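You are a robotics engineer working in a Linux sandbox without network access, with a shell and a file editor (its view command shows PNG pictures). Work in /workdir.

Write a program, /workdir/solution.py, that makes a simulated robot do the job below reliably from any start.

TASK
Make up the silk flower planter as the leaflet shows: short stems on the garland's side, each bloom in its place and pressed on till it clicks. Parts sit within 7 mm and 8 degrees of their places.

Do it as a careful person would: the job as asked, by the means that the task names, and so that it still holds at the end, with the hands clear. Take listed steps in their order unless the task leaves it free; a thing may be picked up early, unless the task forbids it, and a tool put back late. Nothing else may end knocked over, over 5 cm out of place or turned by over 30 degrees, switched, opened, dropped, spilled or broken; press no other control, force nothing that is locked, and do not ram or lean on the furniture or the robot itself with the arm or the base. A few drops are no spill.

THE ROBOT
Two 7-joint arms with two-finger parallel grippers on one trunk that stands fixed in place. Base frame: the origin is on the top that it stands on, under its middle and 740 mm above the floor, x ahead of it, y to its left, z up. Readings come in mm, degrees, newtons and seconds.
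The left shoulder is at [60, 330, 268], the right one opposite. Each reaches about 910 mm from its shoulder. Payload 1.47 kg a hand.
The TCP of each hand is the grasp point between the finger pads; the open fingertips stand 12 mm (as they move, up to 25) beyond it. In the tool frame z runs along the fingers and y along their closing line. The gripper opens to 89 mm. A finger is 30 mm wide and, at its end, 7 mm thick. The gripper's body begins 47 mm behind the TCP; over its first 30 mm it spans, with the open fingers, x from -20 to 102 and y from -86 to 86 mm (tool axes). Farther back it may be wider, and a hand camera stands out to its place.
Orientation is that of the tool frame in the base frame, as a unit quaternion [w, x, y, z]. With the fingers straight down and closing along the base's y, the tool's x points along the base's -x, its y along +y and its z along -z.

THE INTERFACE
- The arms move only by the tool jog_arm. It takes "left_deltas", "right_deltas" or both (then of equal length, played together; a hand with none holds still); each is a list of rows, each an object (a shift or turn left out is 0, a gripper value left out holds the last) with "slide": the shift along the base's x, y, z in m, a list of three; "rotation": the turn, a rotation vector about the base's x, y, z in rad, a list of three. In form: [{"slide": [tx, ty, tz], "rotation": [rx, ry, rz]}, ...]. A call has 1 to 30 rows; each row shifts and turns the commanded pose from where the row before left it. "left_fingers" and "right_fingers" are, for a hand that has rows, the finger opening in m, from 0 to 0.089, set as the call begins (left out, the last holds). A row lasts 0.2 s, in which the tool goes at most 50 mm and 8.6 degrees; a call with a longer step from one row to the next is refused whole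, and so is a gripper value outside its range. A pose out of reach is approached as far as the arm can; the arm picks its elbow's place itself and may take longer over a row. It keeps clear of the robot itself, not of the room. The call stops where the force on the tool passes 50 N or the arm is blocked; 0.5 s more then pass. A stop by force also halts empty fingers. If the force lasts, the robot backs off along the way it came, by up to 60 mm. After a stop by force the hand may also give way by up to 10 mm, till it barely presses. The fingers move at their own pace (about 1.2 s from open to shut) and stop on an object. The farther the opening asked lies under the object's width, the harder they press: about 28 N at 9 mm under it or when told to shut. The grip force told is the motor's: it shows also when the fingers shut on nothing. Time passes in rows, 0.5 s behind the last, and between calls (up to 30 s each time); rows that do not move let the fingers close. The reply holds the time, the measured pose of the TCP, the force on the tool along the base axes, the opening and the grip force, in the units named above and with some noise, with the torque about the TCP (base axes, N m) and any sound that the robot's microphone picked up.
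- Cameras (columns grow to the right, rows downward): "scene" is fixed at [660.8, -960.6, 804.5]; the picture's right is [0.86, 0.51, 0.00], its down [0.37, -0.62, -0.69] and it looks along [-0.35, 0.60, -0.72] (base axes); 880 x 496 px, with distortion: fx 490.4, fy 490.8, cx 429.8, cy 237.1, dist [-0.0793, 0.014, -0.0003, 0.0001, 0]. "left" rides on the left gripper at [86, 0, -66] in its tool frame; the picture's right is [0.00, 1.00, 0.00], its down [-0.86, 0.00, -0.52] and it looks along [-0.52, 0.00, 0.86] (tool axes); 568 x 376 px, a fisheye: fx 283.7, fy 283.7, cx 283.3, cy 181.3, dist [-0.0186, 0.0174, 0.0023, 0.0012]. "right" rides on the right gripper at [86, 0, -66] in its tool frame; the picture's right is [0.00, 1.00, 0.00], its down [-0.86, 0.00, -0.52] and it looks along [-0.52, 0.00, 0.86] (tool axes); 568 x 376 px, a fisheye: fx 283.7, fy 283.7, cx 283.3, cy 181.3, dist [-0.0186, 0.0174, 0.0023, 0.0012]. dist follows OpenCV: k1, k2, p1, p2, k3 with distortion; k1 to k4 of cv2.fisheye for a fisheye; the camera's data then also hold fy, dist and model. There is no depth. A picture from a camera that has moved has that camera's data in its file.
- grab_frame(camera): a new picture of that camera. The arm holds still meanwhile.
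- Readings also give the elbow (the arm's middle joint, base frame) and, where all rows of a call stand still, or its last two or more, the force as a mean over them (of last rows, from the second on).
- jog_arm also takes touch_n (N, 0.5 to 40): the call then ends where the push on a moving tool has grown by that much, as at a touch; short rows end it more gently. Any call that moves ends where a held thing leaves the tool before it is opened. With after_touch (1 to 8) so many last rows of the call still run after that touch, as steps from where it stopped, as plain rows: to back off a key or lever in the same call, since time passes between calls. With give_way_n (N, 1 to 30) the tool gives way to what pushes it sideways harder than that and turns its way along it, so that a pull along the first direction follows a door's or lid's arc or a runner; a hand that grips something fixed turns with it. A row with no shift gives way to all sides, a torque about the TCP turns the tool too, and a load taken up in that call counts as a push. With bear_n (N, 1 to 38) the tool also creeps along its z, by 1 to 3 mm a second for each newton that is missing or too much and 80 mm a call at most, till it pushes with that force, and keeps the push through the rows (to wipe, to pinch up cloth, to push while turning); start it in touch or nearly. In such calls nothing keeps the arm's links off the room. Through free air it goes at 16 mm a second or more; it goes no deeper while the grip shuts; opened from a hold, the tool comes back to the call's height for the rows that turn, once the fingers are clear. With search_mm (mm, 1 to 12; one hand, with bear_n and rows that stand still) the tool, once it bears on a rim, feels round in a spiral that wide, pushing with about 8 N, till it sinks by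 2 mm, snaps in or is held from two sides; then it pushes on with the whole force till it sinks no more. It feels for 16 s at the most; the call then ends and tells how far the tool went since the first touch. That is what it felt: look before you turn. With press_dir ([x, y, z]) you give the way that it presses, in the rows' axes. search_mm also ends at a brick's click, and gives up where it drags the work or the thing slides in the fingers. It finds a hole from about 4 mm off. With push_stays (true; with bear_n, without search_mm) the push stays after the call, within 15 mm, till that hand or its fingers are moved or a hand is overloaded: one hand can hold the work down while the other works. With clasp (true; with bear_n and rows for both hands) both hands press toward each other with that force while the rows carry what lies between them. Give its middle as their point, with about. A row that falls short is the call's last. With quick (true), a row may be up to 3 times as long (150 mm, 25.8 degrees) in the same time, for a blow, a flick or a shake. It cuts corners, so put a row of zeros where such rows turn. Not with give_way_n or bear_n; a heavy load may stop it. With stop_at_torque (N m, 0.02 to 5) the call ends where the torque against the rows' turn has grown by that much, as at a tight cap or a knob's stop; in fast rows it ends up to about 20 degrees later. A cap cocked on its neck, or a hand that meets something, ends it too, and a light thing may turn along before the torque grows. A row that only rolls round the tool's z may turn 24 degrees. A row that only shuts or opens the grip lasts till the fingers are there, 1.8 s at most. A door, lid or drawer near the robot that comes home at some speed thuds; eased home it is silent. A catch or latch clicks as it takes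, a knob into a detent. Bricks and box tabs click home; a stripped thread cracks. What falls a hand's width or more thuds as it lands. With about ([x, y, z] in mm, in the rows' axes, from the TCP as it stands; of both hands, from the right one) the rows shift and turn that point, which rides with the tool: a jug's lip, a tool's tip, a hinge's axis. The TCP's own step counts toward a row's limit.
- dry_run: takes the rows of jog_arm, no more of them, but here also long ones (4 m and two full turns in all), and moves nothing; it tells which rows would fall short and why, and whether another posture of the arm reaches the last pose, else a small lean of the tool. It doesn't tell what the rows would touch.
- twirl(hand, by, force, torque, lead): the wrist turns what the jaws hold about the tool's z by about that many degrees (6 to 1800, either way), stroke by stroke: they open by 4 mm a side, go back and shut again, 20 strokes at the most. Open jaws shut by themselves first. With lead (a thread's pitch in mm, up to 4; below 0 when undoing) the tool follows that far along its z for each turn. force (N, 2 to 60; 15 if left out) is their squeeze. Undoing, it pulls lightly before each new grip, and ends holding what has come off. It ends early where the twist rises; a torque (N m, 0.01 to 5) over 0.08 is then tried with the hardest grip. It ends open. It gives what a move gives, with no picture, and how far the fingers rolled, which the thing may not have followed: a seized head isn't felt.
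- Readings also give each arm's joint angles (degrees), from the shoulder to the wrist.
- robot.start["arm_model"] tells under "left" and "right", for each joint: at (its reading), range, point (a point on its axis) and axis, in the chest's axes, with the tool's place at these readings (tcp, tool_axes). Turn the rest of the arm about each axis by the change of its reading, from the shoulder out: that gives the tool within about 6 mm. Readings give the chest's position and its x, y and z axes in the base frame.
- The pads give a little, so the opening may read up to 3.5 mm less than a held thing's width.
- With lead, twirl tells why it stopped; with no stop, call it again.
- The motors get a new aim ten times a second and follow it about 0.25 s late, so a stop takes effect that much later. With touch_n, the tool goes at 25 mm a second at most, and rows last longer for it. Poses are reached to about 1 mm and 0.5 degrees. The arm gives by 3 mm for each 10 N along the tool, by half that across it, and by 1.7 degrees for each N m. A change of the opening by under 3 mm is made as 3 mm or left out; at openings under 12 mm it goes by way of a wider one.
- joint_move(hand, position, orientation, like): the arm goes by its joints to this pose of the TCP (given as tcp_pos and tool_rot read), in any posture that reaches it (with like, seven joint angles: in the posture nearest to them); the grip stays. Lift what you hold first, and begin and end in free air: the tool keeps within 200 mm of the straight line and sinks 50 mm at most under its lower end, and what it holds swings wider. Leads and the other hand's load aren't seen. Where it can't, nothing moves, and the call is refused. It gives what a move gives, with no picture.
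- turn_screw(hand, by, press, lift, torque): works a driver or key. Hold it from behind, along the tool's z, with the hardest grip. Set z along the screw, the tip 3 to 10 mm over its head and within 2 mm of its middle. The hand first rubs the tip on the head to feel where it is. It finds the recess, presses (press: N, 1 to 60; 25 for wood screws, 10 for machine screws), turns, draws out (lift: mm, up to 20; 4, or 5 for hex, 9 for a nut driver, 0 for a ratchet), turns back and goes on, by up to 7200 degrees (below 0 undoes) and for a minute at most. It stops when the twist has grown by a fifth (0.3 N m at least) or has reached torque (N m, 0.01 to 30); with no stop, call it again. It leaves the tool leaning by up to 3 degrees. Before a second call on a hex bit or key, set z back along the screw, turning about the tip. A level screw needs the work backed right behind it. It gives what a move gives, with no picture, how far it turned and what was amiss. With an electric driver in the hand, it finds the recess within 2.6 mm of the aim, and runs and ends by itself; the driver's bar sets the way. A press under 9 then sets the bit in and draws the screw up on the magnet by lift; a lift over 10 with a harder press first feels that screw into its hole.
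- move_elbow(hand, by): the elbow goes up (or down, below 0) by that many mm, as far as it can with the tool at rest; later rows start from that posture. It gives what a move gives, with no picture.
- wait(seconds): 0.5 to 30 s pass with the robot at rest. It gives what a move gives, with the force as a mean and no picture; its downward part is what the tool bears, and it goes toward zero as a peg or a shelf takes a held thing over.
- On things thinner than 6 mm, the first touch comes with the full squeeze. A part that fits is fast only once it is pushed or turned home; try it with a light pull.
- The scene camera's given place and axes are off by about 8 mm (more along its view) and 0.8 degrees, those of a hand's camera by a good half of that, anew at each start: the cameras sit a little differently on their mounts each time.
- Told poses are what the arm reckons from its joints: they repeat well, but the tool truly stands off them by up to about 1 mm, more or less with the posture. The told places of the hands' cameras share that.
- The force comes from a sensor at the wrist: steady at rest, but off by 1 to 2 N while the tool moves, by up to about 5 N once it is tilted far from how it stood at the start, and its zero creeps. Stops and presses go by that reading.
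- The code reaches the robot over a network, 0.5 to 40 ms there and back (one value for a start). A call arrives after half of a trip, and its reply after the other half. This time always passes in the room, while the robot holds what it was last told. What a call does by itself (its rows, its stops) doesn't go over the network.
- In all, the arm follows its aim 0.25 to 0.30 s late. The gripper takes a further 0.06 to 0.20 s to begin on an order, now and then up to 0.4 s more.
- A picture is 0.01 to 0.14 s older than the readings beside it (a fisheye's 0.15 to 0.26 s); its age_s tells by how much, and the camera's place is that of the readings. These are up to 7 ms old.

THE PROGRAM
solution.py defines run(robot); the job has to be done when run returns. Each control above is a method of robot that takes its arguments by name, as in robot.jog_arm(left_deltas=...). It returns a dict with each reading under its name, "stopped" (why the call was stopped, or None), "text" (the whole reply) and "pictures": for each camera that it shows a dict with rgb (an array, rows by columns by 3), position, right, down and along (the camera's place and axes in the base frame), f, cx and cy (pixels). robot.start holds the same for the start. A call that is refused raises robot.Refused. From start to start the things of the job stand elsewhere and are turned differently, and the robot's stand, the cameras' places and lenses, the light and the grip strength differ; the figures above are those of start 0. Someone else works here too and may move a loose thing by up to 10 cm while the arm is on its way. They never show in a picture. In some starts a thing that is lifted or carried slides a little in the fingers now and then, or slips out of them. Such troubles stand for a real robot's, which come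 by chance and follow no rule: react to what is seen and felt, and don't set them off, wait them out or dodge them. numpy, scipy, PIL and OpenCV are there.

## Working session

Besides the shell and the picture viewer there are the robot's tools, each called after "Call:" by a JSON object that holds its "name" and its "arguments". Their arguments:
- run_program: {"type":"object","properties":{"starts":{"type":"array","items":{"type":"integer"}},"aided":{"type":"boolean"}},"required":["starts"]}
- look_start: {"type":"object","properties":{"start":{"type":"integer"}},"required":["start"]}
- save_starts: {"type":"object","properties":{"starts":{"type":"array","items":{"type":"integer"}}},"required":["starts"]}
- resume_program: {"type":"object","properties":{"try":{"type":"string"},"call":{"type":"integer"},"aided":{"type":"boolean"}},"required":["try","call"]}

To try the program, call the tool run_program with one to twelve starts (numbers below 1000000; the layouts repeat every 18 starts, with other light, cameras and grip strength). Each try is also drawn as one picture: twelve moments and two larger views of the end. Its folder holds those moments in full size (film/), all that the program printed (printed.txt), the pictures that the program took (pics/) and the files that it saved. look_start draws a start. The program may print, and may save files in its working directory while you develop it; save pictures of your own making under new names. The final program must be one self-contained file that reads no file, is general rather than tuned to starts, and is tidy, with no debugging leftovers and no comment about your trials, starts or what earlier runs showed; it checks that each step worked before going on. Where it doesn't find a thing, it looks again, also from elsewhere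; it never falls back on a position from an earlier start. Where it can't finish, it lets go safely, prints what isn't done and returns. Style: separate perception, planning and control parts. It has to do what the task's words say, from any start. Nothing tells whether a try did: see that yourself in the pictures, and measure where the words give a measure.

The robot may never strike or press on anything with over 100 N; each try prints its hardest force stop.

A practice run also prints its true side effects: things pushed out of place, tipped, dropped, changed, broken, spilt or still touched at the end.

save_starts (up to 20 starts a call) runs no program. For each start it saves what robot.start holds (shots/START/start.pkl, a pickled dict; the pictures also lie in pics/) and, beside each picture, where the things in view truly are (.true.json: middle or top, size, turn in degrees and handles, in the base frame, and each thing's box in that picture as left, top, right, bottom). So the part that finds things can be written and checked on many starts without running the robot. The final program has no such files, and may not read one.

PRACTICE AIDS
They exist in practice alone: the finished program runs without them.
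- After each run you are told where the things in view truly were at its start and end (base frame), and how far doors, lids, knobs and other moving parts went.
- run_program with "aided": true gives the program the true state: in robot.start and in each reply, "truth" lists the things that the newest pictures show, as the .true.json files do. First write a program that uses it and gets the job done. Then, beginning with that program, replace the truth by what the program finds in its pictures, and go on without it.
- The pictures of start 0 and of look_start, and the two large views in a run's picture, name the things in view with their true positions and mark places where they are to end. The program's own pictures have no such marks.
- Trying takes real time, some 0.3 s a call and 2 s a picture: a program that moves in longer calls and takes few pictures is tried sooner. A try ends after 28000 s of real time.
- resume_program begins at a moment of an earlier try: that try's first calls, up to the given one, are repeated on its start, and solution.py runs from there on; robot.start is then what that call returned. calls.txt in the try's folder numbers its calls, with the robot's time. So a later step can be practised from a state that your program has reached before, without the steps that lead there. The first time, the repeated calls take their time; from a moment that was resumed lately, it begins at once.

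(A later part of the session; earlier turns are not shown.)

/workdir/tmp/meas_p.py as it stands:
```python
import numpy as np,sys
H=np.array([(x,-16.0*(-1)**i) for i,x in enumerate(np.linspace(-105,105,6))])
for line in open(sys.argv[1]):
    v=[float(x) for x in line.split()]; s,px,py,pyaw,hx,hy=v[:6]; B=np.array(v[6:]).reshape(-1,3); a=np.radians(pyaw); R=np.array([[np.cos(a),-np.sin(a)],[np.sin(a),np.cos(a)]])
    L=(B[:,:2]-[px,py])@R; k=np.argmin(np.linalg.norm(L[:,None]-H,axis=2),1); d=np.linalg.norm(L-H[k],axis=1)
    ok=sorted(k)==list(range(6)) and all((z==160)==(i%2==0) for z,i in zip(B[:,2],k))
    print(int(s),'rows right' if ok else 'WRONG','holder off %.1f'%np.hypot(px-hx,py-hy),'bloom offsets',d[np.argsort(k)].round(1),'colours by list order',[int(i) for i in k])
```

```bash
cd /workdir && cat > tmp/m047.txt <<'E'
109 324 -247 -46 324 -248 357 -304 160 409 -311 215 298 -244 160 350 -252 215 239 -184 160 295 -192 215
110 326 -326 -128 324 -327 274 -364 160 375 -286 215 323 -298 160 324 -353 215 375 -234 160 272 -419 215
111 353 277 -136 352 277 296 245 160 412 309 215 355 306 160 347 251 215 415 362 160 287 193 215
112 351 265 -133 350 264 410 353 160 408 296 215 353 290 160 352 239 215 298 230 160 289 177 215
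113 341 268 -135 341 268 285 235 160 400 300 215 343 297 160 337 241 215 403 353 160 275 180 215
114 379 -291 -45 380 -291 294 -227 160 346 -235 215 354 -287 160 406 -295 215 413 -347 160 468 -351 215
115 338 269 -135 337 269 280 236 160 273 184 215 340 295 160 333 243 215 399 355 160 397 304 215
116 368 -297 -45 367 -297 282 -233 160 333 -241 215 342 -293 160 396 -296 215 398 -353 160 457 -361 215
117 278 -348 68 279 -348 254 -451 160 244 -401 215 288 -375 160 271 -322 215 320 -296 160 302 -244 215
118 338 270 -135 339 271 402 356 160 393 306 215 342 297 160 332 242 215 282 238 160 272 188 215
119 391 -290 -46 391 -290 304 -224 160 478 -353 215 365 -286 160 417 -294 215 423 -347 160 361 -236 215
E
python tmp/meas_p.py tmp/m047.txt; ls runs/047_start108; ls runs/047_start108/pics | wc -l; cat runs/047_start108/printed.txt; wc -l runs/047_start108/calls.txt; head -5 runs/047_start108/calls.txt | cut -c1-250
```

```text
109 rows right holder off 1.0 bloom offsets [1.5 3.6 1.  1.  0.9 0.7] colours by list order [4, 5, 2, 3, 0, 1]
110 rows right holder off 2.2 bloom offsets [3.1 2.4 3.7 1.8 1.9 2. ] colours by list order [4, 1, 2, 3, 0, 5]
111 rows right holder off 1.0 bloom offsets [2.5 2.6 3.5 2.  0.6 1.6] colours by list order [4, 1, 2, 3, 0, 5]
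112 rows right holder off 1.4 bloom offsets [1.  4.8 1.4 3.6 1.7 2.1] colours by list order [0, 1, 2, 3, 4, 5]
113 rows right holder off 0.0 bloom offsets [1.1 3.4 3.2 1.  0.3 3.9] colours by list order [4, 1, 2, 3, 0, 5]
114 rows right holder off 1.0 bloom offsets [1.2 0.3 1.3 1.  0.8 4.5] colours by list order [0, 1, 2, 3, 4, 5]
115 rows right holder off 1.0 bloom offsets [2.  3.6 1.5 1.5 2.2 2.1] colours by list order [4, 5, 2, 3, 0, 1]
116 rows right holder off 1.0 bloom offsets [1.2 1.8 0.5 4.9 3.2 3.6] colours by list order [0, 1, 2, 3, 4, 5]
117 rows right holder off 1.0 bloom offsets [0.6 4.5 3.4 0.5 3.6 0.8] colours by list order [0, 1, 2, 3, 4, 5]
118 rows right holder off 1.4 bloom offsets [1.2 2.9 1.  3.1 1.2 4.7] colours by list order [0, 1, 2, 3, 4, 5]
119 rows right holder off 0.0 bloom offsets [3.  3.3 0.1 0.1 0.6 2.9] colours by list order [0, 5, 2, 3, 4, 1]
calls.txt
film
film.png
pics
printed.txt
solution.py
630
Trouble: the fingers closed to 0 mm on the long stem.
Trouble: the yellow bloom did not come along.
Trouble: the right arm was stopped on its way: stopped (right hand): the held thing left the tool; the commanded pose is now the measured one.
Trouble: the right arm was stopped on its way: stopped (right hand): the held thing left the tool; the commanded pose is now the measured one.
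Not done: yellow.
1604 runs/047_start108/calls.txt
1 1.1 s wait
2 1.1 s grab_frame
3 2.8 s joint_move
4 3.6 s jog_arm
5 5.4 s joint_move
```

View /workdir/runs/047_start108/film.png

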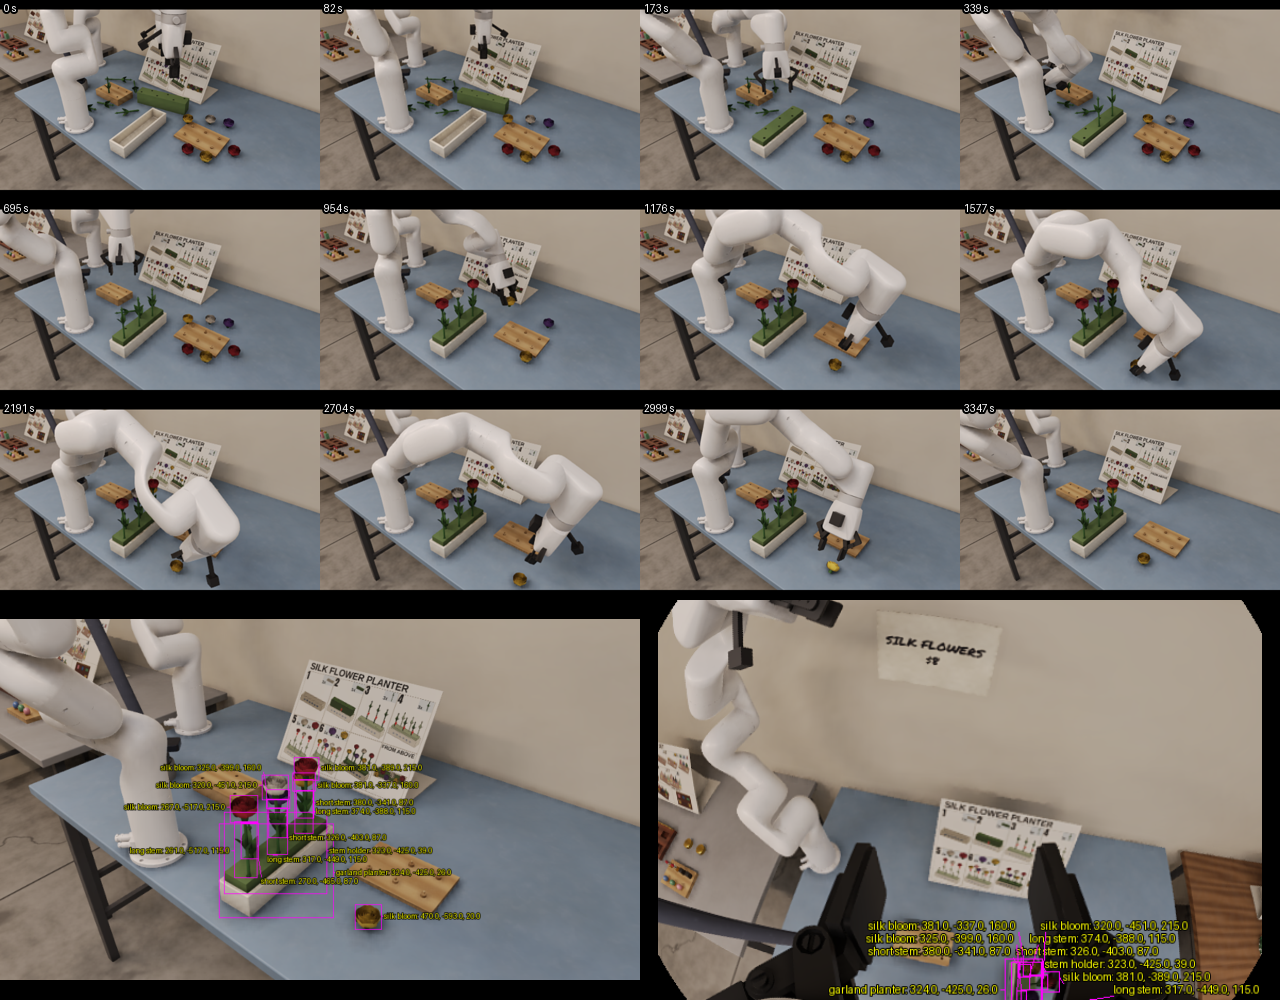

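```bash
cd /workdir && cat src/p_grasp.py
```

```text
@dataclass
class Hold:
    """A way to grip: the thing as it then lies in the tool frame, the opening to come with and the one to ask."""
    load: object
    opening: float
    squeeze: float
    cost: float

    def tool_poses(self, thing):
        own = self.load.frames()[0].inverse()
        return [frame * own for frame in thing.frames()]

    def reach_down(self):
        """How much of a stem stands out beyond the fingers, toward its foot."""
        return ((np.array([(x, 0, fingertip(7)) for x in (-FINGER_HALF_WIDTH, FINGER_HALF_WIDTH)]) - self.load.foot)
                @ self.load.axis).min()


def holder_holds(holder, mounting):
    """The holder hangs by the middle of its upper edges, with the tool upright or slanted along it.

    To be mounted, it must be held by its top."""
    families = []
    rolls = [roll for roll in ((0,) if mounting else (0, 90, -90, 180)) if abs(abs(roll) - holder.lean) < 70]
    for roll, slant in itertools.product(rolls, (0, -13, 13, -25, 25)):
        width, height = np.roll(SIZES["holder"][1:], roll // 90)
        axes = turn((0, 1, 0), slant + 180)
        corner = np.array([-FINGER_HALF_WIDTH * np.sign(axes[0, 2] * abs(slant)), 0, fingertip(width)])
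        families.append([])
        for depth, play in itertools.product((24, 13.5), (20, 12)):
            top = Pose(corner * [0.3, 1, 1] + (depth + 0.7 * corner[0] * axes[0, 2]) * axes[:, 2], axes)
            load = Crate("holder", top * Pose(-(height + SIZES["holder"][2]) / 2 * UP)).rolled(roll)
            families[-1].append(Hold(load, width + play, width - 10, abs(slant) + 20 - play + 2.5 * (24 - depth)))
    return families


def stem_holds(stem, mounting):
    """Stems are held in a corner of the pads, under the leaves or else over them. Above 0, the slant turns the foot
    toward the camera. The bite is how far the corner reaches past the stem. A standing stem turns its leaves aside."""
    slants = (45, 55, 36, 65) if mounting else (90, -90, 70, -115, 45, -135)
    bites = (10, 8, 6, 4.5, 3.3) if mounting else (10, 8, 6, 4.5, 3.3, 2.4)
    if stem.kind == "short":
        spans = {52: 0, 108: 70}
    else:
        spans = {76: 0, 64: 8, 90: 12, 103: 25, **({} if mounting else {48: 40, 163: 70})}
    families, pads = [], hand_spheres(8)
    for top, slant in itertools.product(spans, slants):
        axis, inward = turn((0, 1, 0), slant) @ -UP, np.sign(slant) * turn((0, 1, 0), slant)[:, 0]
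        corner = np.array([-FINGER_HALF_WIDTH * np.sign(inward[0] + 1e-9 * slant), 0, fingertip(7)])
        families.append([])
        for bite, opening in itertools.product(bites, (26, 17)):
            along = top - min(bite * abs(axis[2] / axis[0]), 14) if abs(slant) <= 90 else top - 22
            load = Part(stem.kind, corner + bite * inward - along * axis, axis)
            cost = spans[top] + 10 * slants.index(slant) + 200 / bite - 20 + 1.5 * (26 - opening)
            if stem.lean < 45 or clearance([load.leaves()], pads[:, :3], pads[:, 3]).min() > -3.5:
                families[-1].append(Hold(load, opening, 0, cost))
    return [family for family in families if family]


def bloom_holds(bloom, mounting):
    """Blooms are held by their waist near a corner of the pads, with the socket slanted toward the camera.

    One that is upside down is best held from far aside, so that it can be laid on its side. One that lies in a corner
    may have to be taken askew, between its face and its socket."""
    families, leans = [], [(slant, 0) for slant in (30, 37, 22, 44)]
    if bloom.overturned:
        leans = [] if mounting else [(slant, 0) for slant in (-141, 116, -146, 165, 145, -165)]
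    elif not mounting:
        leans += [(slant, 0) for slant in (12, 60, -15, 80, -40)]
        askew = [*itertools.product((50, 75, 25, -35), (-25, 25)), *itertools.product((15, 40, -20, 65), (-48, 48)),
                 *itertools.product((25, 0.1, -25), (-60, 60))]
        leans += askew * bool(bloom.lean > 25)
    for number, (slant, skew) in enumerate(leans):
        axis = turn((0, 1, 0), slant) @ turn((1, 0, 0), skew) @ -UP
        families.append([])
        for inset, opening in itertools.product((11, 7), (62, 53)):
            point = np.array([(inset - FINGER_HALF_WIDTH) * np.sign(slant), 0, fingertip(BLOOM_WIDTH) - inset])
            cost = 5 * min(number, 9) + abs(skew) + 3 * (11 - inset) + 1.5 * (62 - opening)
            families[-1].append(Hold(Part(bloom.kind, point - BLOOM_WAIST * axis, axis), opening, 33, cost))
    return families


def holds(thing, mounting):
    """Families of holds that turn the arm alike, the best first."""
    ways = holder_holds if thing.kind == "holder" else stem_holds if thing.is_stem else bloom_holds
    families = [sorted(family, key=lambda hold: hold.cost) for family in ways(thing, mounting)]
    return sorted(families, key=lambda family: family[0].cost)


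@dataclass
class Visit:
    """Straight moves at a thing or its place. The open fingers go between goal and aside; the load goes between
    goal, above and aloft. The posture is that in which the arm begins them."""
    goal: Pose
    aside: Pose
    above: Pose
    aloft: Pose
    cost: float
    posture: np.ndarray = None

    def path(self, picking):
        return [self.aside, self.goal, self.above, self.aloft][::1 if picking else -1]


@dataclass
class Transfer:
    hand: str
    hold: Hold
    thing: object
    place: object
    pick: Visit
    put: Visit
    mounting: bool

    @property
    def grip_cost(self):
        return self.hold.cost + self.pick.cost

    @property
    def cost(self):
        return self.grip_cost + self.put.cost


HOVER = 65.0
LEAST_GAP, TIGHT_GAP, GOOD_GAP, TABLE_GAP = 1.0, 3.0, 12.0, 1.2


def grasp_gaps(room, centres, radii):
    """Like clearance, but foliage counts as a tight fit even some way into it."""
    leaves = clearance([solid for solid in room if isinstance(solid, Foliage)], centres, radii)
    rest = clearance([solid for solid in room if not isinstance(solid, Foliage)], centres, radii)
    return np.minimum(rest, np.maximum(leaves, TIGHT_GAP + 0.25 * (leaves - TIGHT_GAP)))


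def sweep(room, spheres, poses, shifts):
    """For straight ways that begin at the poses, the gap of each sphere at each step."""
    centres = carried(spheres, np.array([pose.R for pose in poses]), np.array([pose.p for pose in poses]))
    return grasp_gaps(room, centres + np.multiply.outer(np.linspace(0, 1, 6), shifts)[:, :, None], spheres[:, 3])


def tightness(gaps):
    """The cost of sweeps; infinite where they come too near."""
    each = gaps.min(0)
    least = each.min(1)
    costs = 1.5 * norm(np.maximum(GOOD_GAP - each, 0)) + 25 * np.maximum(TIGHT_GAP - least, 0)
    return np.where(least > LEAST_GAP, costs, np.inf)


def ways_out(room, spheres, poses, ways):
    """For each pose, the shift along the best of its ways that leads into free air, and its cost."""
    shifts = HOVER * unit([np.broadcast_to(way, (len(poses), 3)) for way in ways])
    sweeps = [sweep(room, spheres, poses, shift) for shift in shifts]
    costs = np.array([tightness(gaps) + 2 * np.maximum(TRAVEL_GAP - gaps[-1].min(1), 0) + 2 * k
                      for k, gaps in enumerate(sweeps)])
    return shifts[costs.argmin(0), np.arange(len(poses))], costs.min(0)


def free_goals(room, spheres, goals):
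    centres = carried(spheres, np.array([goal.R for goal in goals]), np.array([goal.p for goal in goals]))
    above = np.flatnonzero((centres[..., 2] - spheres[:, 3]).min(1) > TABLE_GAP)
    gaps = grasp_gaps(room, centres[above], spheres[:, 3]).min(1)
    return [goals[k] for k in above[gaps > LEAST_GAP]]


def visits(room, hold, thing, rise):
    """The visits at which the gripper stays clear of the room (less the table). The load is free so high above.

    A stem may graze what it lies against."""
    spheres = hand_spheres(hold.opening)
    goals = free_goals(room + KEEP_OUT, spheres, hold.tool_poses(thing))
    if not goals:
        return []
    back, aboves = -np.array([goal.R[:, 2] for goal in goals]), [goal.shifted(rise * UP) for goal in goals]
    if thing.kind in STEM_LENGTH:
        ways = [level(back), level(back) + 0.2 * UP] if thing.lean < 45 else [UP, back + UP]
    elif thing.kind in BLOOMS:
        ways = [back, thing.axis if thing.lean < 60 else UP, level(back) + 0.3 * UP]
    else:
        ways = [[UP - goal.R[2, 1] * goal.R[:, 1] for goal in goals]]
    asides, open_costs = ways_out(room + KEEP_OUT, spheres, goals, ways)
    load, at_rest = hold.load.spheres(), thing.spheres()
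    if thing.kind in STEM_LENGTH:
        load[:, 3] -= np.maximum(TIGHT_GAP - clearance(room, at_rest[:, :3], at_rest[:, 3]), 0)
    loaded = np.vstack([hand_spheres(hold.squeeze + 9), load])
    alofts, load_costs = ways_out(room, loaded, aboves, [UP, back + UP, level(back) + 0.3 * UP])
    costs = open_costs + 0.5 * load_costs
    if thing.kind in STEM_LENGTH and thing.lean > 45:
        costs += 60 * np.abs([goal.R[2, 1] for goal in goals])
    return [Visit(goal, goal.shifted(aside), above, above.shifted(aloft), cost)
            for goal, aside, above, aloft, cost in zip(goals, asides, aboves, alofts, costs) if np.isfinite(cost)]


def best_visit(space, here, options, picking):
    """The visit that the arm can make most easily, with its posture; None if it can make none."""
    if not options:
        return None
    options = sorted(options, key=lambda visit: visit.cost)[::len(options) // 25 + 1]
    index, q, slack = postures(space, [visit.path(picking)[0] for visit in options], max(16, 300 // len(options)), here)
    costs = (np.array([options[k].cost for k in index]) + 0.5 * strain(q) + 0.08 * effort(q, here)
             + np.maximum(15 - slack, 0))
    for k in np.argsort(costs)[:24]:
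        if follow(space, q[k], options[index[k]].path(picking)[1:]) is not None:
            return replace(options[index[k]], cost=costs[k], posture=q[k])
    return None


def sunk(thing):
    """How far a thing has to rise to be out of the planter or a hole, or off a stem's pin."""
    if thing.kind == "holder":
        return max(SIZES["planter"][2] - thing.box.bounds[0][2], 15.0)
    if thing.kind in STEM_LENGTH:
        tops = np.array([SIZES["block"][2], SIZES["holder"][2] + PLANTER_FLOOR]) - thing.foot[2]
        return tops[int(thing.foot[2] > 15)] if thing.lean < 45 else 20.0
    return PIN + 1


def drop_point(hold, place):
    """Where the load is let go. What goes into something goes as far down as the fingers allow, and sinks the rest.
    What is to come to rest on another side is turned far enough to tip the rest of the way."""
    if place.kind in BLOOMS:
        if place.lean < 45 or place.overturned:
            return place
        tipping = turn(np.cross(UP, place.axis), 76 - place.lean)
        return place.placed(Pose().turned(tipping, place.middle).shifted(5.5 * UP))
    if place.kind in STEM_LENGTH and place.lean < 45:
        return place.placed(Pose(max(HOLE_DEPTH + 3.5 - hold.reach_down(), 0) * UP))
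    if place.kind == "holder" and abs(place.pose.R[2] @ hold.load.pose.R[2]) < 0.5:
        corners, along = place.box.corners(), place.pose.R[:, 0]
        return place.placed(Pose().turned(turn(along, 31), corners[np.argmin(corners @ (np.cross(UP, along) + UP))]))
    spheres, floor = hand_spheres(hold.opening), SIZES["planter"][2] if place.kind == "holder" and place.seated else 0.0
    lowest = max((pose.out(spheres[:, :3])[:, 2] - spheres[:, 3]).min() for pose in hold.tool_poses(place))
    return place.placed(Pose(max(floor + 2.5 - lowest, 0.5) * UP))


def put_visits(room, hold, place):
    drop = drop_point(hold, place)
    return visits(room, hold, drop, sunk(drop) + 14)


def wary(visit, misses):
    """The visit, at a higher cost if grips like its own have failed."""
    alike = sum(np.all(np.array(visit.goal.gap(miss)) < (7, 20)) for miss in misses)
    return replace(visit, cost=visit.cost + 45 * alike)


def plan_transfer(space, here, room, thing, place, mounting, misses):
    """The best way for this arm to take the thing to the place; None if there is none."""
    best = None
    for family in holds(thing, mounting):
        if best and family[0].cost > best.cost - 25:
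            break
        options = []
        for hold in family:
            if len(options) == 3:
                break
            picks = [wary(visit, misses) for visit in visits(room, hold, thing, sunk(thing) + 14)]
            puts = put_visits(room, hold, place) if picks else []
            if puts:
                options.append((hold.cost + min(v.cost for v in picks) + min(v.cost for v in puts), hold, picks, puts))
        for _, hold, picks, puts in sorted(options, key=lambda option: option[0])[:2]:
            pick = best_visit(space.opened(hold.opening), here, picks, picking=True)
            put = pick and best_visit(space.opened(hold.opening), pick.posture, puts, picking=False)
            if put:
                plan = Transfer(space.arm.hand, hold, thing, place, pick, put, mounting)
                best = min(best or plan, plan, key=lambda plan: plan.cost)
                break
    return best


@dataclass
class Entry:
    """The holder leaning into the planter by one corner, which lies toward its end and its side."""
    goal: Pose
    corner: np.ndarray
    end: np.ndarray
    side: np.ndarray
    DIP, PLAY, STANDOFF = 7.0, 2.0, 5.0

    def leans(self):
        """Corner down, long edge down, and level."""
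        roll = turn(np.cross(UP, self.side), 12)
        return turn(np.cross(UP, self.end), 4) @ roll, roll, np.eye(3)

    def first_offset(self):
        return (SIZES["planter"][2] - self.corner[2] - self.DIP) * UP - self.STANDOFF * (self.end + self.side)

    def pose(self, lean, offset):
        return self.goal.turned(lean, self.corner).shifted(offset)


def best_entry(space, here, goal, holder):
    """The corner that leaves the gripper most room; the goal is the tool's pose at which the holder is let go."""
    options = []
    for signs in itertools.product((1, -1), repeat=2):
        corner = holder.pose.out(np.array([*signs, 0]) * SIZES["holder"] / 2)
        entry = Entry(goal, corner, *(sign * axis for sign, axis in zip(signs, holder.pose.R.T)))
        pose = entry.pose(entry.leans()[0], entry.first_offset())
        path = follow(space, here, [pose])
        if path is not None:
            options.append((space.tool_gap(pose.p[None], pose.R[None])[0] - 0.1 * strain(path[-1])[0], entry))
    if not options:
        raise Misfit("the arm can't lean the holder into the planter")
    return max(options, key=lambda option: option[0])[1]


def covering(thing, parts):
    """The stems that lie across a thing."""
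    if thing.kind == "holder":
        return [part for part in parts if thing.box.distance(part.probes() - 12 * UP).min() < 0]
    line = thing.at(np.linspace(0, thing.length, 40))
    above = []
    for stem in parts:
        if stem is not thing and stem.is_stem:
            points = stem.at(np.linspace(0, stem.length, 60))
            over = (cdist(level(line), level(points)) < (5 if thing.is_stem else 18)) & (points[:, 2] > line[:, 2:] + 2)
            above += [stem] * bool(over.any())
    return above


def resting_leans(thing):
    """How a thing may be set down, the best first: an overturned one is righted in steps, or else moved as it is."""
    if thing.kind == "holder":
        return [90 * (thing.lean > 135)]
    if thing.is_stem:
        return [90]
    return [ON_ITS_SIDE, UPSIDE_DOWN] if thing.overturned else [UPRIGHT] + [ON_ITS_SIDE] * bool(thing.lean > 25)


def resting_ways(kind, lean, spot, outward):
    """The ways in which a thing can rest at a spot, each with its cost for an arm that comes along this bearing."""
    ways = []
    for yaw in range(-180, 180, 45):
        if kind == "holder":
            crate = Crate(kind, upright(spot, outward + yaw)).rolled(lean)
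            ways.append((RANDOM.uniform(0, 20), crate.placed(Pose(-crate.box.bounds[0][2] * UP))))
        elif kind in STEM_LENGTH:
            axis = unit(heading(outward + 180 + yaw) + 18 / (STEM_LENGTH[kind] - 42) * UP)
            stem = Part(kind, spot - level(axis) * STEM_LENGTH[kind] / 2 + 3 * UP, axis)
            ways.append((0.2 * max(abs(yaw) - 60, 0), stem))
        elif lean == ON_ITS_SIDE or not yaw:
            axis = turn(heading(outward + 90 + yaw), lean) @ UP
            bloom = Part(kind, spot + BLOOM_RESTS[lean] * UP - BLOOM_WAIST * axis, axis)
            ways.append((RANDOM.uniform(0, 20) + 0.1 * abs(yaw), bloom))
    return ways


def resting_places(scene, thing, shoulder):
    """Places on bare table at which a thing could be set down, the handiest for an arm first."""
    spots = scene.table.points(45.0).reshape(-1, 3)
    handy = (np.abs(norm(spots - level(shoulder)) - 440) < 230) & (spots[:, 0] > 100)
    spots = spots[scene.table.holds(spots, 110) & handy]
    room, places = scene.room([thing]) + scene.fixtures, []
    spots = spots[clearance(room, spots + 15 * UP, 0.0) > 40]
    costs = (0.1 * np.abs(norm(spots - level(shoulder)) - 470) + 0.08 * norm(spots - thing.middle)
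             - 0.3 * clearance(room, spots + 15 * UP, 70.0))
    for lean, count in zip(resting_leans(thing), (8, 4)):
        options = [(cost + more, place) for cost, spot in zip(costs, spots)
                   for more, place in resting_ways(thing.kind, lean, spot, bearing(spot - shoulder))]
        chosen = []
        for _, place in sorted(options, key=lambda option: option[0]):
            spheres = place.spheres()
            if (clearance(room, spheres[:, :3], spheres[:, 3]).min() > 28
                    and all(norm(place.middle - seen.middle) > 40 for seen in chosen)):
                bare, pale = votes(shown(scene.views, level(spheres[:, :3]), scene.walls()), TABLE, PALE)
                chosen += [place] * bool((bare > pale).mean() > 0.9)
                if len(chosen) == count:
                    break
        places += chosen
    return places


class Planner:
    """Chooses the arm, the thing and the way. The stations map each hand, the likelier first, to its space and joints;
    the misses are the tool poses of grips that have failed."""
    EASY, HARD = 85.0, 150.0

    def __init__(self, scene, stations, misses):
        self.scene, self.stations, self.misses = scene, stations, misses

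    def transfer(self, hand, thing, place, mounting, without=()):
        room = self.scene.room([thing, *without])
        space, here = self.stations[hand]
        if norm([thing.middle, place.middle] - space.arm.shoulder).max() > 950:
            return None
        return plan_transfer(space.among(room + [TABLE_TOP]), here, room, thing, place, mounting, self.misses)

    def direct(self, things, place, without=()):
        """The best way to bring one of the things to the place. A change of arms counts against it."""
        best, least = None, np.inf
        for number, hand in enumerate(self.stations):
            for thing in things if least > self.EASY + 40 * number else []:
                plan = self.transfer(hand, thing, place, True, without)
                if plan and plan.cost + 35 * number < least:
                    best, least = plan, plan.cost + 35 * number
                if least < self.EASY:
                    break
        return best

    def aside(self, thing, place=None):
        """A way to set a thing down where it is free, and from where it can be brought to the place, if given."""
        shoulders = [space.arm.shoulder for space, _ in self.stations.values()]
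        shoulder = min(shoulders, key=lambda p: norm(p - (place or thing).middle))
        for spot in resting_places(self.scene, thing, shoulder) if self.can_take(thing) else []:
            plans = [plan for hand in self.stations if (plan := self.transfer(hand, thing, spot, False))]
            onward = plans and place and self.direct([spot], place, [thing])
            if plans and (not place or onward and onward.grip_cost < self.EASY):
                return min(plans, key=lambda plan: plan.cost)
        return None

    def can_take(self, thing, without=()):
        room = self.scene.room([thing, *without])
        for family in holds(thing, False):
            options = [visit for hold in family[-3:] for visit in visits(room, hold, thing, sunk(thing) + 14)]
            if any(best_visit(space.among(room + [TABLE_TOP]), here, options, picking=True)
                   for space, here in self.stations.values()):
                return True
        return False

    def blockers(self, thing):
        """The parts that keep a thing from being taken, the worst first."""
        gaps = {part: cdist(part.probes(), thing.probes()).min() for part in self.scene.loose if part is not thing}
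        near = [part for part in sorted(gaps, key=gaps.get)[:3] if gaps[part] < 120]
        if self.can_take(thing) or not self.can_take(thing, near):
            return []
        return sorted(near, key=lambda part: not self.can_take(thing, [part]))

    def next_move(self, kind, place):
        """A transfer to the place or else one that prepares it: of a part to a handier spot, or out of the way.

        None if there is none."""
        loose = self.scene.loose
        needed = [solid for solid in place.solids() if not isinstance(solid, Foliage)]
        for part in loose:
            if min(solid.distance(part.probes()).min() for solid in needed) < 4:
                return part.kind == kind and self.direct([part], place) or self.aside(part)
        things = [self.scene.holder] if kind == "holder" else [part for part in loose if part.kind == kind]
        free = [thing for thing in things if not covering(thing, loose)]
        plan = self.direct(free, place)
        if plan and (plan.cost < self.HARD or plan.grip_cost < self.EASY):
            return plan
        for thing in free:
            detour = self.aside(thing, place)
            if detour and (not plan or detour.pick.cost < plan.pick.cost - 15):
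                return detour
        if plan:
            return plan
        for thing in things:
            for part in covering(thing, loose) or self.blockers(thing) + [thing]:
                detour = not covering(part, loose) and self.aside(part)
                if detour:
                    return detour
        return None
```

```bash
cd /workdir && cat tmp/mkres.py; echo ------; cat tmp/spy.py; echo ------; cat tmp/dev.py; echo -----; cat tmp/res.py | cut -c1-200 | head -40
```

```text
# usage: mkres.py RUN call  -> writes tmp/res.py which seeds the job's knowledge from the last 'plan' event before the call
exec(open('/workdir/tmp/dev.py').read())
nm,n=sys.argv[1],int(sys.argv[2]); R=Run(nm); e=R.event('plan',n)
L=lambda d:(d[0],np.asarray(d[1]).tolist(),np.asarray(d[2]).tolist(),bool(getattr(undump(d),'seated',False)))
cor={h:[l['corr'] for l in R.L if l['cam']==h and l['n']<=n][-1].tolist() for h in HANDS if any(l['cam']==h and l['n']<=n for l in R.L)}
t=R.D['table']
open('/workdir/tmp/res.py','w').write(f'''
MODEL={R.D['model']!r}
_job_init=Job.__init__
def _seeded(self, robot):
    robot.start = dict(robot.start, arm_model=MODEL); robot.start.setdefault('chest position', {list(R.L[0]['state']['chest position'])!r})
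    _job_init(self, robot); rig=self.rig
    und=lambda d: Crate(d[0],Pose(d[1],d[2]),d[3]) if d[0] in SIZES or d[0]=='leaflet' else Part(d[0],np.array(d[1]),np.array(d[2]))
    feet=[Turned(level(a.shoulder),UP,[(0,75),(300,75)]) for a in rig.arms.values()]
    sc=self.scene=Scene(Table(Pose({t[0].tolist()},{t[1].tolist()}),np.array({t[2].tolist()}),np.array({t[3].tolist()})),CAMERA_POLE+feet)
    sc.crates={{c[0]:und(c) for c in {[L(c) for c in e['crates']]!r}}}; sc.loose=[und(c) for c in {[L(c) for c in e['loose']]!r}]
    sc.mounted={{k:und(p) for k,p in { {k:L(p) for k,p in e['mounted'].items()}!r}.items()}}; sc.garland_known=sc.seated
    for h,c in {cor!r}.items():
        rig.cameras[h].correction=np.array(c)
        if any(c): self.calibrated.add(h); self.refined.add(h)
Job.__init__=_seeded
Job.MOST_MOVES={int(sys.argv[3]) if len(sys.argv)>3 else 60}
''')
------


# ---------------------------------------------------------------- dev only
import time, traceback, pickle
np.set_printoptions(suppress=True, precision=1, linewidth=200)
LOG = []; MOVES = []; FEELS = []
def say(*a):
    _print(f"[{SPY.n:3d} {SPY.t:4.0f}s c{time.process_time():3.0f}]", *a, file=OUT)
import io, builtins
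OUT = io.StringIO(); _print = builtins.print; SAID = []
def print(*a): SAID.append(' '.join(map(str, a)))
def tpart(t):
    ax = heading(t['yaw']) * np.sin(np.radians(t['tilt'])) + UP * np.cos(np.radians(t['tilt']))
    kind = t['name'].split()[0]; p = Part(kind, np.zeros(3), ax); c = np.array(t['centre'], float)
    if p.is_stem and t['tilt'] > 45: c = c + 3 * UP
    p.foot = c - ax * p.length / 2
    return p
def vs(thing):
    T = SPY.truth
    if not T: return ''
    if isinstance(thing, Crate):
        ts = [t for t in T if thing.kind in t['name'] and ('leaflet' in t['name']) == (thing.kind == 'leaflet')]
        if not ts: return 'no truth'
        t = ts[0]
        return f"err {thing.middle - t['centre']} yaw {(bearing(thing.pose.R[:, 0]) - t['yaw'] + 90) % 180 - 90:.2f} tilt {angle_between(thing.pose.R[:, 2], UP):.1f}/{t.get('tilt')}"
    ts = [t for t in T if t['name'].endswith('stem' if thing.is_stem else 'bloom')]
    if not ts: return 'no truth'
    c = thing.at(thing.length / 2)
    q = min((tpart(t) for t in ts), key=lambda q: norm(q.at(q.length / 2) - c))
    return f"err mid {c - q.at(q.length / 2)} foot {thing.foot - q.foot} tip {thing.tip - q.tip} lean {thing.lean:.1f}/{q.lean:.0f}"
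class Spy:
    def __init__(s, r):
        s.r = r; s.start = r.start; s.Refused = r.Refused; s.truth = r.start.get('truth'); s.n = 0; s.d = r.start; s.t = 0; s.verbose = False; s.pics = 0
    def note(s, k, ok):
        load = s.job.rig.loads[k['hand']]
        MOVES.append(dict(n=s.n, hand=k['hand'], ok=ok, like=k['like'], q={h: s.d[h + '_joint angles'] for h in HANDS}, load=load and dump(load), width=s.d[k['hand'] + '_grip_width']))
    def __getattr__(s, n):
        def f(**k):
            try: d = getattr(s.r, n)(**k)
            except s.Refused as e:
                say('REFUSED', n, str(e)[:60], np.round(k.get('like', 0)), np.array(s.d[k['hand'] + '_joint angles'])); s.note(k, False); raise
            if n == 'joint_move': s.note(k, True)
            s.d = {**s.d, **d}; s.n += 1; s.t = d.get('time_s', s.t)
            if n == 'grab_frame':
                s.truth = d.get('truth'); s.last = d['pictures'][k['camera']]; s.pics += 1
            if n == 'joint_move':
                dv = np.abs(np.array(d[k['hand'] + '_joint angles']) - k['like']).max()
                if dv > 25: say('dev', round(dv), np.round(k['like']), d[k['hand'] + '_joint angles'])
            heard = [l for l in d.get('text', '').splitlines() if 'heard' in l]
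            if n == 'jog_arm' and (s.verbose or d.get('stopped') or heard):
                h = 'left' if 'left_deltas' in k else 'right'
                say('   jog', len(k[h + '_deltas']), np.array(d[h + '_tcp_pos']), 'F', np.array(d[h + '_force']), 'w', d[h + '_grip_width'], d[h + '_grip_force'], (d.get('stopped') or '')[:70], heard or '')
            elif d.get('stopped') or heard: say('  ', n, d.get('stopped'), heard)
            return d
        return f
def wrap(cls, name, after=None, before=None):
    orig = getattr(cls, name)
    def f(self, *a, **k):
        if before: before(self, *a, **k)
        r = orig(self, *a, **k)
        if after: after(self, r, *a, **k)
        return r
    setattr(cls, name, f)
def _photo(rig, v, cam):
    pic = dict(SPY.last); pic['rgb'] = cv2.imencode('.jpg', np.asarray(pic['rgb']), [1, 97])[1]
    v.number = len(LOG)
    LOG.append(dict(cam=cam, tag=[f.name for f in traceback.extract_stack() if f.name not in ('f', '_photo', 'look_at', 'inspect', 'look_round')][-1], n=SPY.n, pic=pic, truth=SPY.truth, corr=rig.cameras[cam].correction.copy(),
                    load=rig.loads.get(cam) and dump(rig.loads[cam]), state={k: x for k, x in rig.state.items() if k not in ('pictures', 'truth')}))
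def dump(t):
    return (t.kind, t.pose.p, t.pose.R, t.seated) if isinstance(t, Crate) else (t.kind, t.foot, t.axis)
wrap(Rig, 'photo', _photo)
EVENTS = []
def event(what, scene, **k):
    EVENTS.append(dict(what=what, n=SPY.n, pics=len(LOG), crates=[dump(c) for c in scene.crates.values()], loose=[dump(p) for p in scene.loose],
                       mounted={key: dump(p) for key, p in scene.mounted.items()}, **k))
def _stock(sc, r, views):
    event('stock', sc, views=[v.number for v in views])
    say('stock', len(views), 'views; unseen', sc.unseen(), '|', ' '.join(f"{t.kind}{t.middle.round().astype(int).tolist()}".replace(' ', '') for t in sc.things()))
wrap(Scene, 'take_stock', _stock)
for _n in ('calibrate', 'compare'): wrap(Job, _n, lambda j, r, *a, _n=_n: say(_n, j.hand, j.rig.cameras[j.hand].correction.round(2).tolist(), j.hand in j.calibrated))
wrap(Job, 'find_garland', lambda j, r: say('garland', j.scene.garland_known, round(bearing(j.scene.holder.pose.R[:, 0]))))
def plan_text(p):
    return f"{p.hand} {p.thing.kind} {p.thing.middle} -> {p.place.middle} mount {p.mounting} cost {p.hold.cost:.0f}+{p.pick.cost:.0f}+{p.put.cost:.0f} open {p.hold.opening}"
wrap(Planner, 'next_move', lambda s, p, *a: say('PLAN', p and plan_text(p)), lambda s, kind, place: event('plan', s.scene, kind=kind, place=dump(place)))
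wrap(Scene, 'restudy', lambda s, r, t, v: say('restudy', r.kind, 'moved', r.middle - t.middle, vs(r)), lambda s, t, v: event('restudy', s, thing=dump(t), views=[x.number for x in v]))
wrap(Scene, 'restudy_holder', lambda s, r, v: say('holder', vs(s.holder)))
wrap(Scene, 'restudy_stem', lambda s, r, h, v: say('stem', h, vs(s.standing(h, stem_for(h)))), lambda s, h, v: event('restudy_stem', s, hole=h, views=[x.number for x in v]))
wrap(Job, 'check_stem', lambda j, r, h: say('stem stands', h, vs(j.scene.standing(h, stem_for(h))) if (h, stem_for(h)) in j.scene.mounted else 'NOT: LOOSE'), lambda j, h: event('check_stem', j.scene, hole=h))
wrap(Job, 'pick', lambda j, p, *a: say('picked', p and plan_text(p), 'w', j.rig.opening(j.hand)))
def _pre(j, v): j._was = j.rig.loads[j.hand]
def _post(j, r, v):
    now = j.rig.loads[j.hand]
    d = f"dfoot {now.foot - j._was.foot} dang {angle_between(now.axis, j._was.axis):.1f}" if isinstance(now, Part) else f"d {now.pose.p - j._was.pose.p} {now.pose.gap(j._was.pose)[1]:.1f}"
    say('load', d, '|', vs(now.placed(v.tool)))
wrap(Job, 'check_load', _post, _pre)
def _feel(rig, r, hand, goal, touch, creep=0):
    P = rig.pose(hand); FEELS.append((SPY.n, bool(rig.state['stopped']), P.p - goal.p, np.degrees(Rotation.from_matrix(P.R @ goal.R.T).as_rotvec())))
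wrap(Rig, 'feel', _feel)
def _on(j, *a, **k): SPY.verbose = True
def _off(j, *a, **k): SPY.verbose = False
wrap(Job, 'probe', None, _on); wrap(Job, 'enter_planter', None, _on); wrap(Job, 'let_go', None, _off); wrap(Job, 'recover', None, _off); wrap(Job, 'grip', _off, _on)
_init = Trouble.__init__
def _trouble(self, *a):
    _init(self, *a); say('TROUBLE', a[0], [f.name for f in traceback.extract_stack()[-6:-1] if f.name != 'f'])
Trouble.__init__ = _trouble
Job.MOST_TROUBLES = 7
import sys
_print2 = print
def print(*a):
    e = sys.exc_info()[1]
    if isinstance(e, (ValueError, LookupError)): traceback.print_exc(file=OUT); SAID.append('PYERROR')
    _print2(*a)
def run(robot):
    global SPY
    SPY = Spy(robot); job = SPY.job = Job(SPY)
    try: job.run()
    except Exception as e:
        traceback.print_exc(file=OUT); SAID.append('CRASH ' + repr(e))
    say('end; pictures', SPY.pics)
    open('log.txt', 'w').write(OUT.getvalue()); _print(' | '.join(SAID)[-420:])
    t = job.scene.table
    pickle.dump(dict(log=LOG, events=EVENTS, moves=MOVES, feels=FEELS, model=SPY.start['arm_model'], table=(t.frame.p, t.frame.R, t.low, t.high), truth=[]), open('data.pkl', 'wb'))
------
import sys,pickle,glob,time,os
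SRC=sorted(glob.glob('/workdir/src/*.py'))
for f in SRC: exec(compile(open(f).read(),f,'exec'))
np.set_printoptions(suppress=True,precision=2,linewidth=200)
class Fake:
    def __init__(s,model,state): s.start=dict(state,arm_model=model)
    def wait(s,seconds): return s.state
    def grab_frame(s,camera): return {'pictures':{camera:s.pic}}
def load(path):
    D=pickle.load(open(path if path.endswith('.pkl') else path+'/data.pkl','rb')); fk=Fake(D['model'],D['log'][0]['state']); rig=Rig(fk); V=[]
    for l in D['log']:
        fk.state=l['state']; fk.pic=dict(l['pic']); fk.pic['rgb']=cv2.imdecode(l['pic']['rgb'],1)
        v=rig.photo(l['cam']); v.tag=l['tag']; v.cam=l['cam']; v.tool=rig.pose(l['cam']) if l['cam'] in HANDS else None; V.append(v)
    return rig,V,D['truth']
def mont(ims,nc,sc=1,path='/workdir/tmp/a.png'):
    ims=[cv2.resize(np.clip(i,0,255).astype(np.uint8),None,fx=sc,fy=sc,interpolation=cv2.INTER_AREA if sc<1 else cv2.INTER_CUBIC) for i in ims]
    ims=[i if i.ndim==3 else np.dstack([i]*3) for i in ims]
    h=max(i.shape[0] for i in ims); w=max(i.shape[1] for i in ims)
    ims=[cv2.copyMakeBorder(i,0,h-i.shape[0],0,w-i.shape[1],0) for i in ims]
    while len(ims)%nc: ims.append(ims[0]*0)
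    cv2.imwrite(path,np.vstack([np.hstack(ims[k:k+nc]) for k in range(0,len(ims),nc)])[:,:,::-1])
def tpart(t):
    ax=heading(t['yaw'])*np.sin(np.radians(t['tilt']))+UP*np.cos(np.radians(t['tilt']))
    kind=t['name'].split()[0]; p=Part(kind,np.zeros(3),ax); c=np.array(t['centre'],float)
    if p.is_stem and t['tilt']>45: c=c+3*UP
    p.foot=c-ax*p.length/2; return p
PAL=np.zeros((256,3)); 
for b,c in ((TABLE,(110,150,200)),(WHITE,(255,255,255)),(WOOD,(220,160,90)),(OLIVE,(130,160,40)),(GREEN,(0,130,30)),(RED,(230,0,0)),(YELLOW,(255,240,0)),(PURPLE,(150,0,220))): PAL[b]=c
RUNS=['014_start0','015_start7','015_start5','015_start9','015_start12','015_start13','015_start14']
def calibrated(r):
    rig,V,T=load('/workdir/runs/'+r); table=find_table(V[0]); S=[v for v in V if v.tag=='survey']
    for v in S: v.renew()
    h=find_crate('holder',S,table,least=0.5); C=[v for v in V if v.tag in('survey','calib')]
    for reach in (18,5):
        for cam in [rig.cameras[k] for k in HANDS if k!=V[1].cam]+[V[1].camera]: h,n=fit_holes(h,[v for v in C if v.camera is cam],[cam],reach)
        for v in V: v.renew()
    return rig,V,T,table,h

def report(found,T,name):
    left=[t for t in T if t['name'].endswith(name)]; seen=[]
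    for t in left:
        if all(norm(np.array(t['centre'])-u['centre'])>3 for u in seen): seen.append(t)
    for p in found:
        c=p.at(p.length/2); t=min(seen,key=lambda t:norm(c-tpart(t).at(tpart(t).length/2))) if seen else None
        if t is None or norm(c-t['centre'])>25: print('    EXTRA',p.kind,c,getattr(p,'dbg','')); continue
        q=tpart(t); seen.remove(t); e=c-q.at(q.length/2); a=angle_between(p.axis,q.axis)
        if p.is_stem and t['tilt'] in ((86,69,91,93) if q.kind=='long' else (83,)): a=abs(p.lean-t['tilt'])
        bad=(p.is_stem and (p.kind!=q.kind or a>4)) or norm(e)>7.5
        print('    BAD' if bad else '    ok ',p.kind,q.kind,'tilt',t['tilt'],e.round(1),round(a,1),getattr(p,'dbg',''))
    for t in seen: print('    MISSED',t['name'],t['centre'],t['tilt'])
def overlay(v,things,sc=2,box=None,gain=None):
    im=v.rgb*(gain or min(2.2,235/np.percentile(v.rgb,98)))
    im=cv2.resize(np.clip(im,0,255).astype(np.uint8),None,fx=sc,fy=sc,interpolation=cv2.INTER_CUBIC)
    for t in things:
        P,N,k=silhouette(v.pose.p,[s.corners() for s,_,_ in t.pieces()],4 if isinstance(t,Crate) else 1.5)
        for x,y in (v.pixels(P)+0.5)*sc-0.5:
            if 0<=x<im.shape[1]-1 and 0<=y<im.shape[0]-1: im[int(y+.5),int(x+.5)]=(255,0,255)
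    if box is not None:
        c=((v.pixels(box[0])+.5)*sc).astype(int); h=box[1]; im=cv2.copyMakeBorder(im,2*h,2*h,2*h,2*h,0); c=np.clip(c,-h,[im.shape[1]-3*h,im.shape[0]-3*h])
        im=im[c[1]+h:c[1]+3*h,c[0]+h:c[0]+3*h]
    return im

def undump(d):
    return Crate(d[0],Pose(d[1],d[2]),bool(d[3] if len(d)>3 else d[0]=='holder' and abs(d[1][2]-8)<4)) if d[0] in SIZES or d[0]=='leaflet' else Part(*d)
class Run:
    def __init__(s,name):
        s.D=D=pickle.load(open(glob.glob('/workdir/runs/'+name+'/data.pkl')[0],'rb')); s.L=D['log']; s.E=D['events']
        s.fk=Fake(D['model'],s.L[0]['state']); s.rig=Rig(s.fk); t=D['table']; s.table=Table(Pose(t[0],t[1]),t[2],t[3]); s.cache={}
        for k,l in enumerate(s.L):
            if len(s.rig.cameras[l['cam']].table_tints)<7: s.view(k)
        s.cache={}
    def at(s,n): return max(k for k,l in enumerate(s.L) if l['n']<=n)
    def corr(s,k,cam):
        return next((l['corr'] for l in s.L[k:] if l['cam']==cam),None)
    def view(s,k,corr=None):
        l=s.L[k]; s.fk.state=l['state']; s.fk.pic=dict(l['pic']); s.fk.pic['rgb']=cv2.imdecode(l['pic']['rgb'],1)
        s.rig.loads=dict.fromkeys(HANDS)
        if l['load']: s.rig.loads[l['cam']]=undump(l['load'])
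        s.rig.cameras[l['cam']].correction=l['corr'] if corr is None else corr
        v=s.rig.photo(l['cam']); v.number=k; v.tag=l['tag']; v.cam=l['cam']; v.load=s.rig.loads.get(l['cam']); v.truth=l['truth']; return v
    def views(s,ks,last=None):
        last=max(ks)+1 if last is None else last
        def c(k):
            x=s.corr(last,s.L[k]['cam']); return [l['corr'] for l in s.L if l['cam']==s.L[k]['cam']][-1] if x is None else x
        return [s.view(k,c(k)) for k in ks]
    def event(s,what,n): return [e for e in s.E if e['what']==what and e['n']<=n][-1]
    def scene(s,e):
        feet=[Turned(level(a.shoulder),UP,[(0,75),(300,75)]) for a in s.rig.arms.values()]
        sc=Scene(s.table,CAMERA_POLE+feet); sc.crates={c[0]:undump(c) for c in e['crates']}; sc.loose=[undump(p) for p in e['loose']]
        sc.mounted={k:undump(p) for k,p in e['mounted'].items()}; return sc
def zoom(v,things,at,h=150,sc=2,gain=None): return overlay(v,things,sc,(at,h),gain)
-----

MODEL={'left': {'at': [-59.0, -26.81, 21.84, 119.41, 9.81, 85.9, 140.26], 'range': [[-175.0, 175.0], [-116.0, 118.0], [-175.0, 175.0], [-3.0, 181.0], [-175.0, 175.0], [-95.0, 178.0], [-175.0, 175.0]],
_job_init=Job.__init__
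def _seeded(self, robot):
    robot.start = dict(robot.start, arm_model=MODEL); robot.start.setdefault('chest position', [-0.2, 0.1, 267.8])
    _job_init(self, robot); rig=self.rig
    und=lambda d: Crate(d[0],Pose(d[1],d[2]),d[3]) if d[0] in SIZES or d[0]=='leaflet' else Part(d[0],np.array(d[1]),np.array(d[2]))
    feet=[Turned(level(a.shoulder),UP,[(0,75),(300,75)]) for a in rig.arms.values()]
    sc=self.scene=Scene(Table(Pose([0.0, 0.0, 0.0],[[-0.7009092642998512, 0.7132504491541815, 0.0], [-0.7132504491541815, -0.7009092642998512, 0.0], [0.0, 0.0, 1.0000000000000002]]),np.array([-1139.24
    sc.crates={c[0]:und(c) for c in [('leaflet', [556.1438436472991, 99.50407041643575, 6.914704049422484e-05], [[-0.7637836335678, 0.6454723550190145, 4.195307036184018e-07], [-0.6454723550191488, -0
    sc.mounted={k:und(p) for k,p in {(1, 'long'): ('long', [-63.8218038159082, 15.712572508281355, 17.48711593531052], [-0.0029181324925156827, -0.0020331500959357195, 0.9999936753817203], False), (3,
    for h,c in {'left': [3.6466515293889827, -0.46951386768695613, 9.717593174788178, 0.029553087682449117, 0.24412681120737711, -0.026688060274859364], 'right': [3.737872185195304, 1.414094466061653,
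        rig.cameras[h].correction=np.array(c)
        if any(c): self.calibrated.add(h); self.refined.add(h)
Job.__init__=_seeded
Job.MOST_MOVES=3
_s2=Job.__init__
def _s3(self, robot):
    _s2(self, robot)
    thing=min((p for p in self.scene.loose if p.kind=='red'),key=lambda p:norm(p.middle-[80,80,27])); self.scene.remove(thing)
    axis=turn((0,1,0),12)@-UP; point=np.array([11-FINGER_HALF_WIDTH,0,fingertip(BLOOM_WIDTH)-11])
    hold=Hold(Part('red',point-BLOOM_WAIST*axis,axis),62,33,20)
    self.plan=Transfer('left',hold,thing,None,None,None,True); self.hold=hold; self.rig.loads['left']=hold.load; self.hand='left'
Job.__init__=_s3
```

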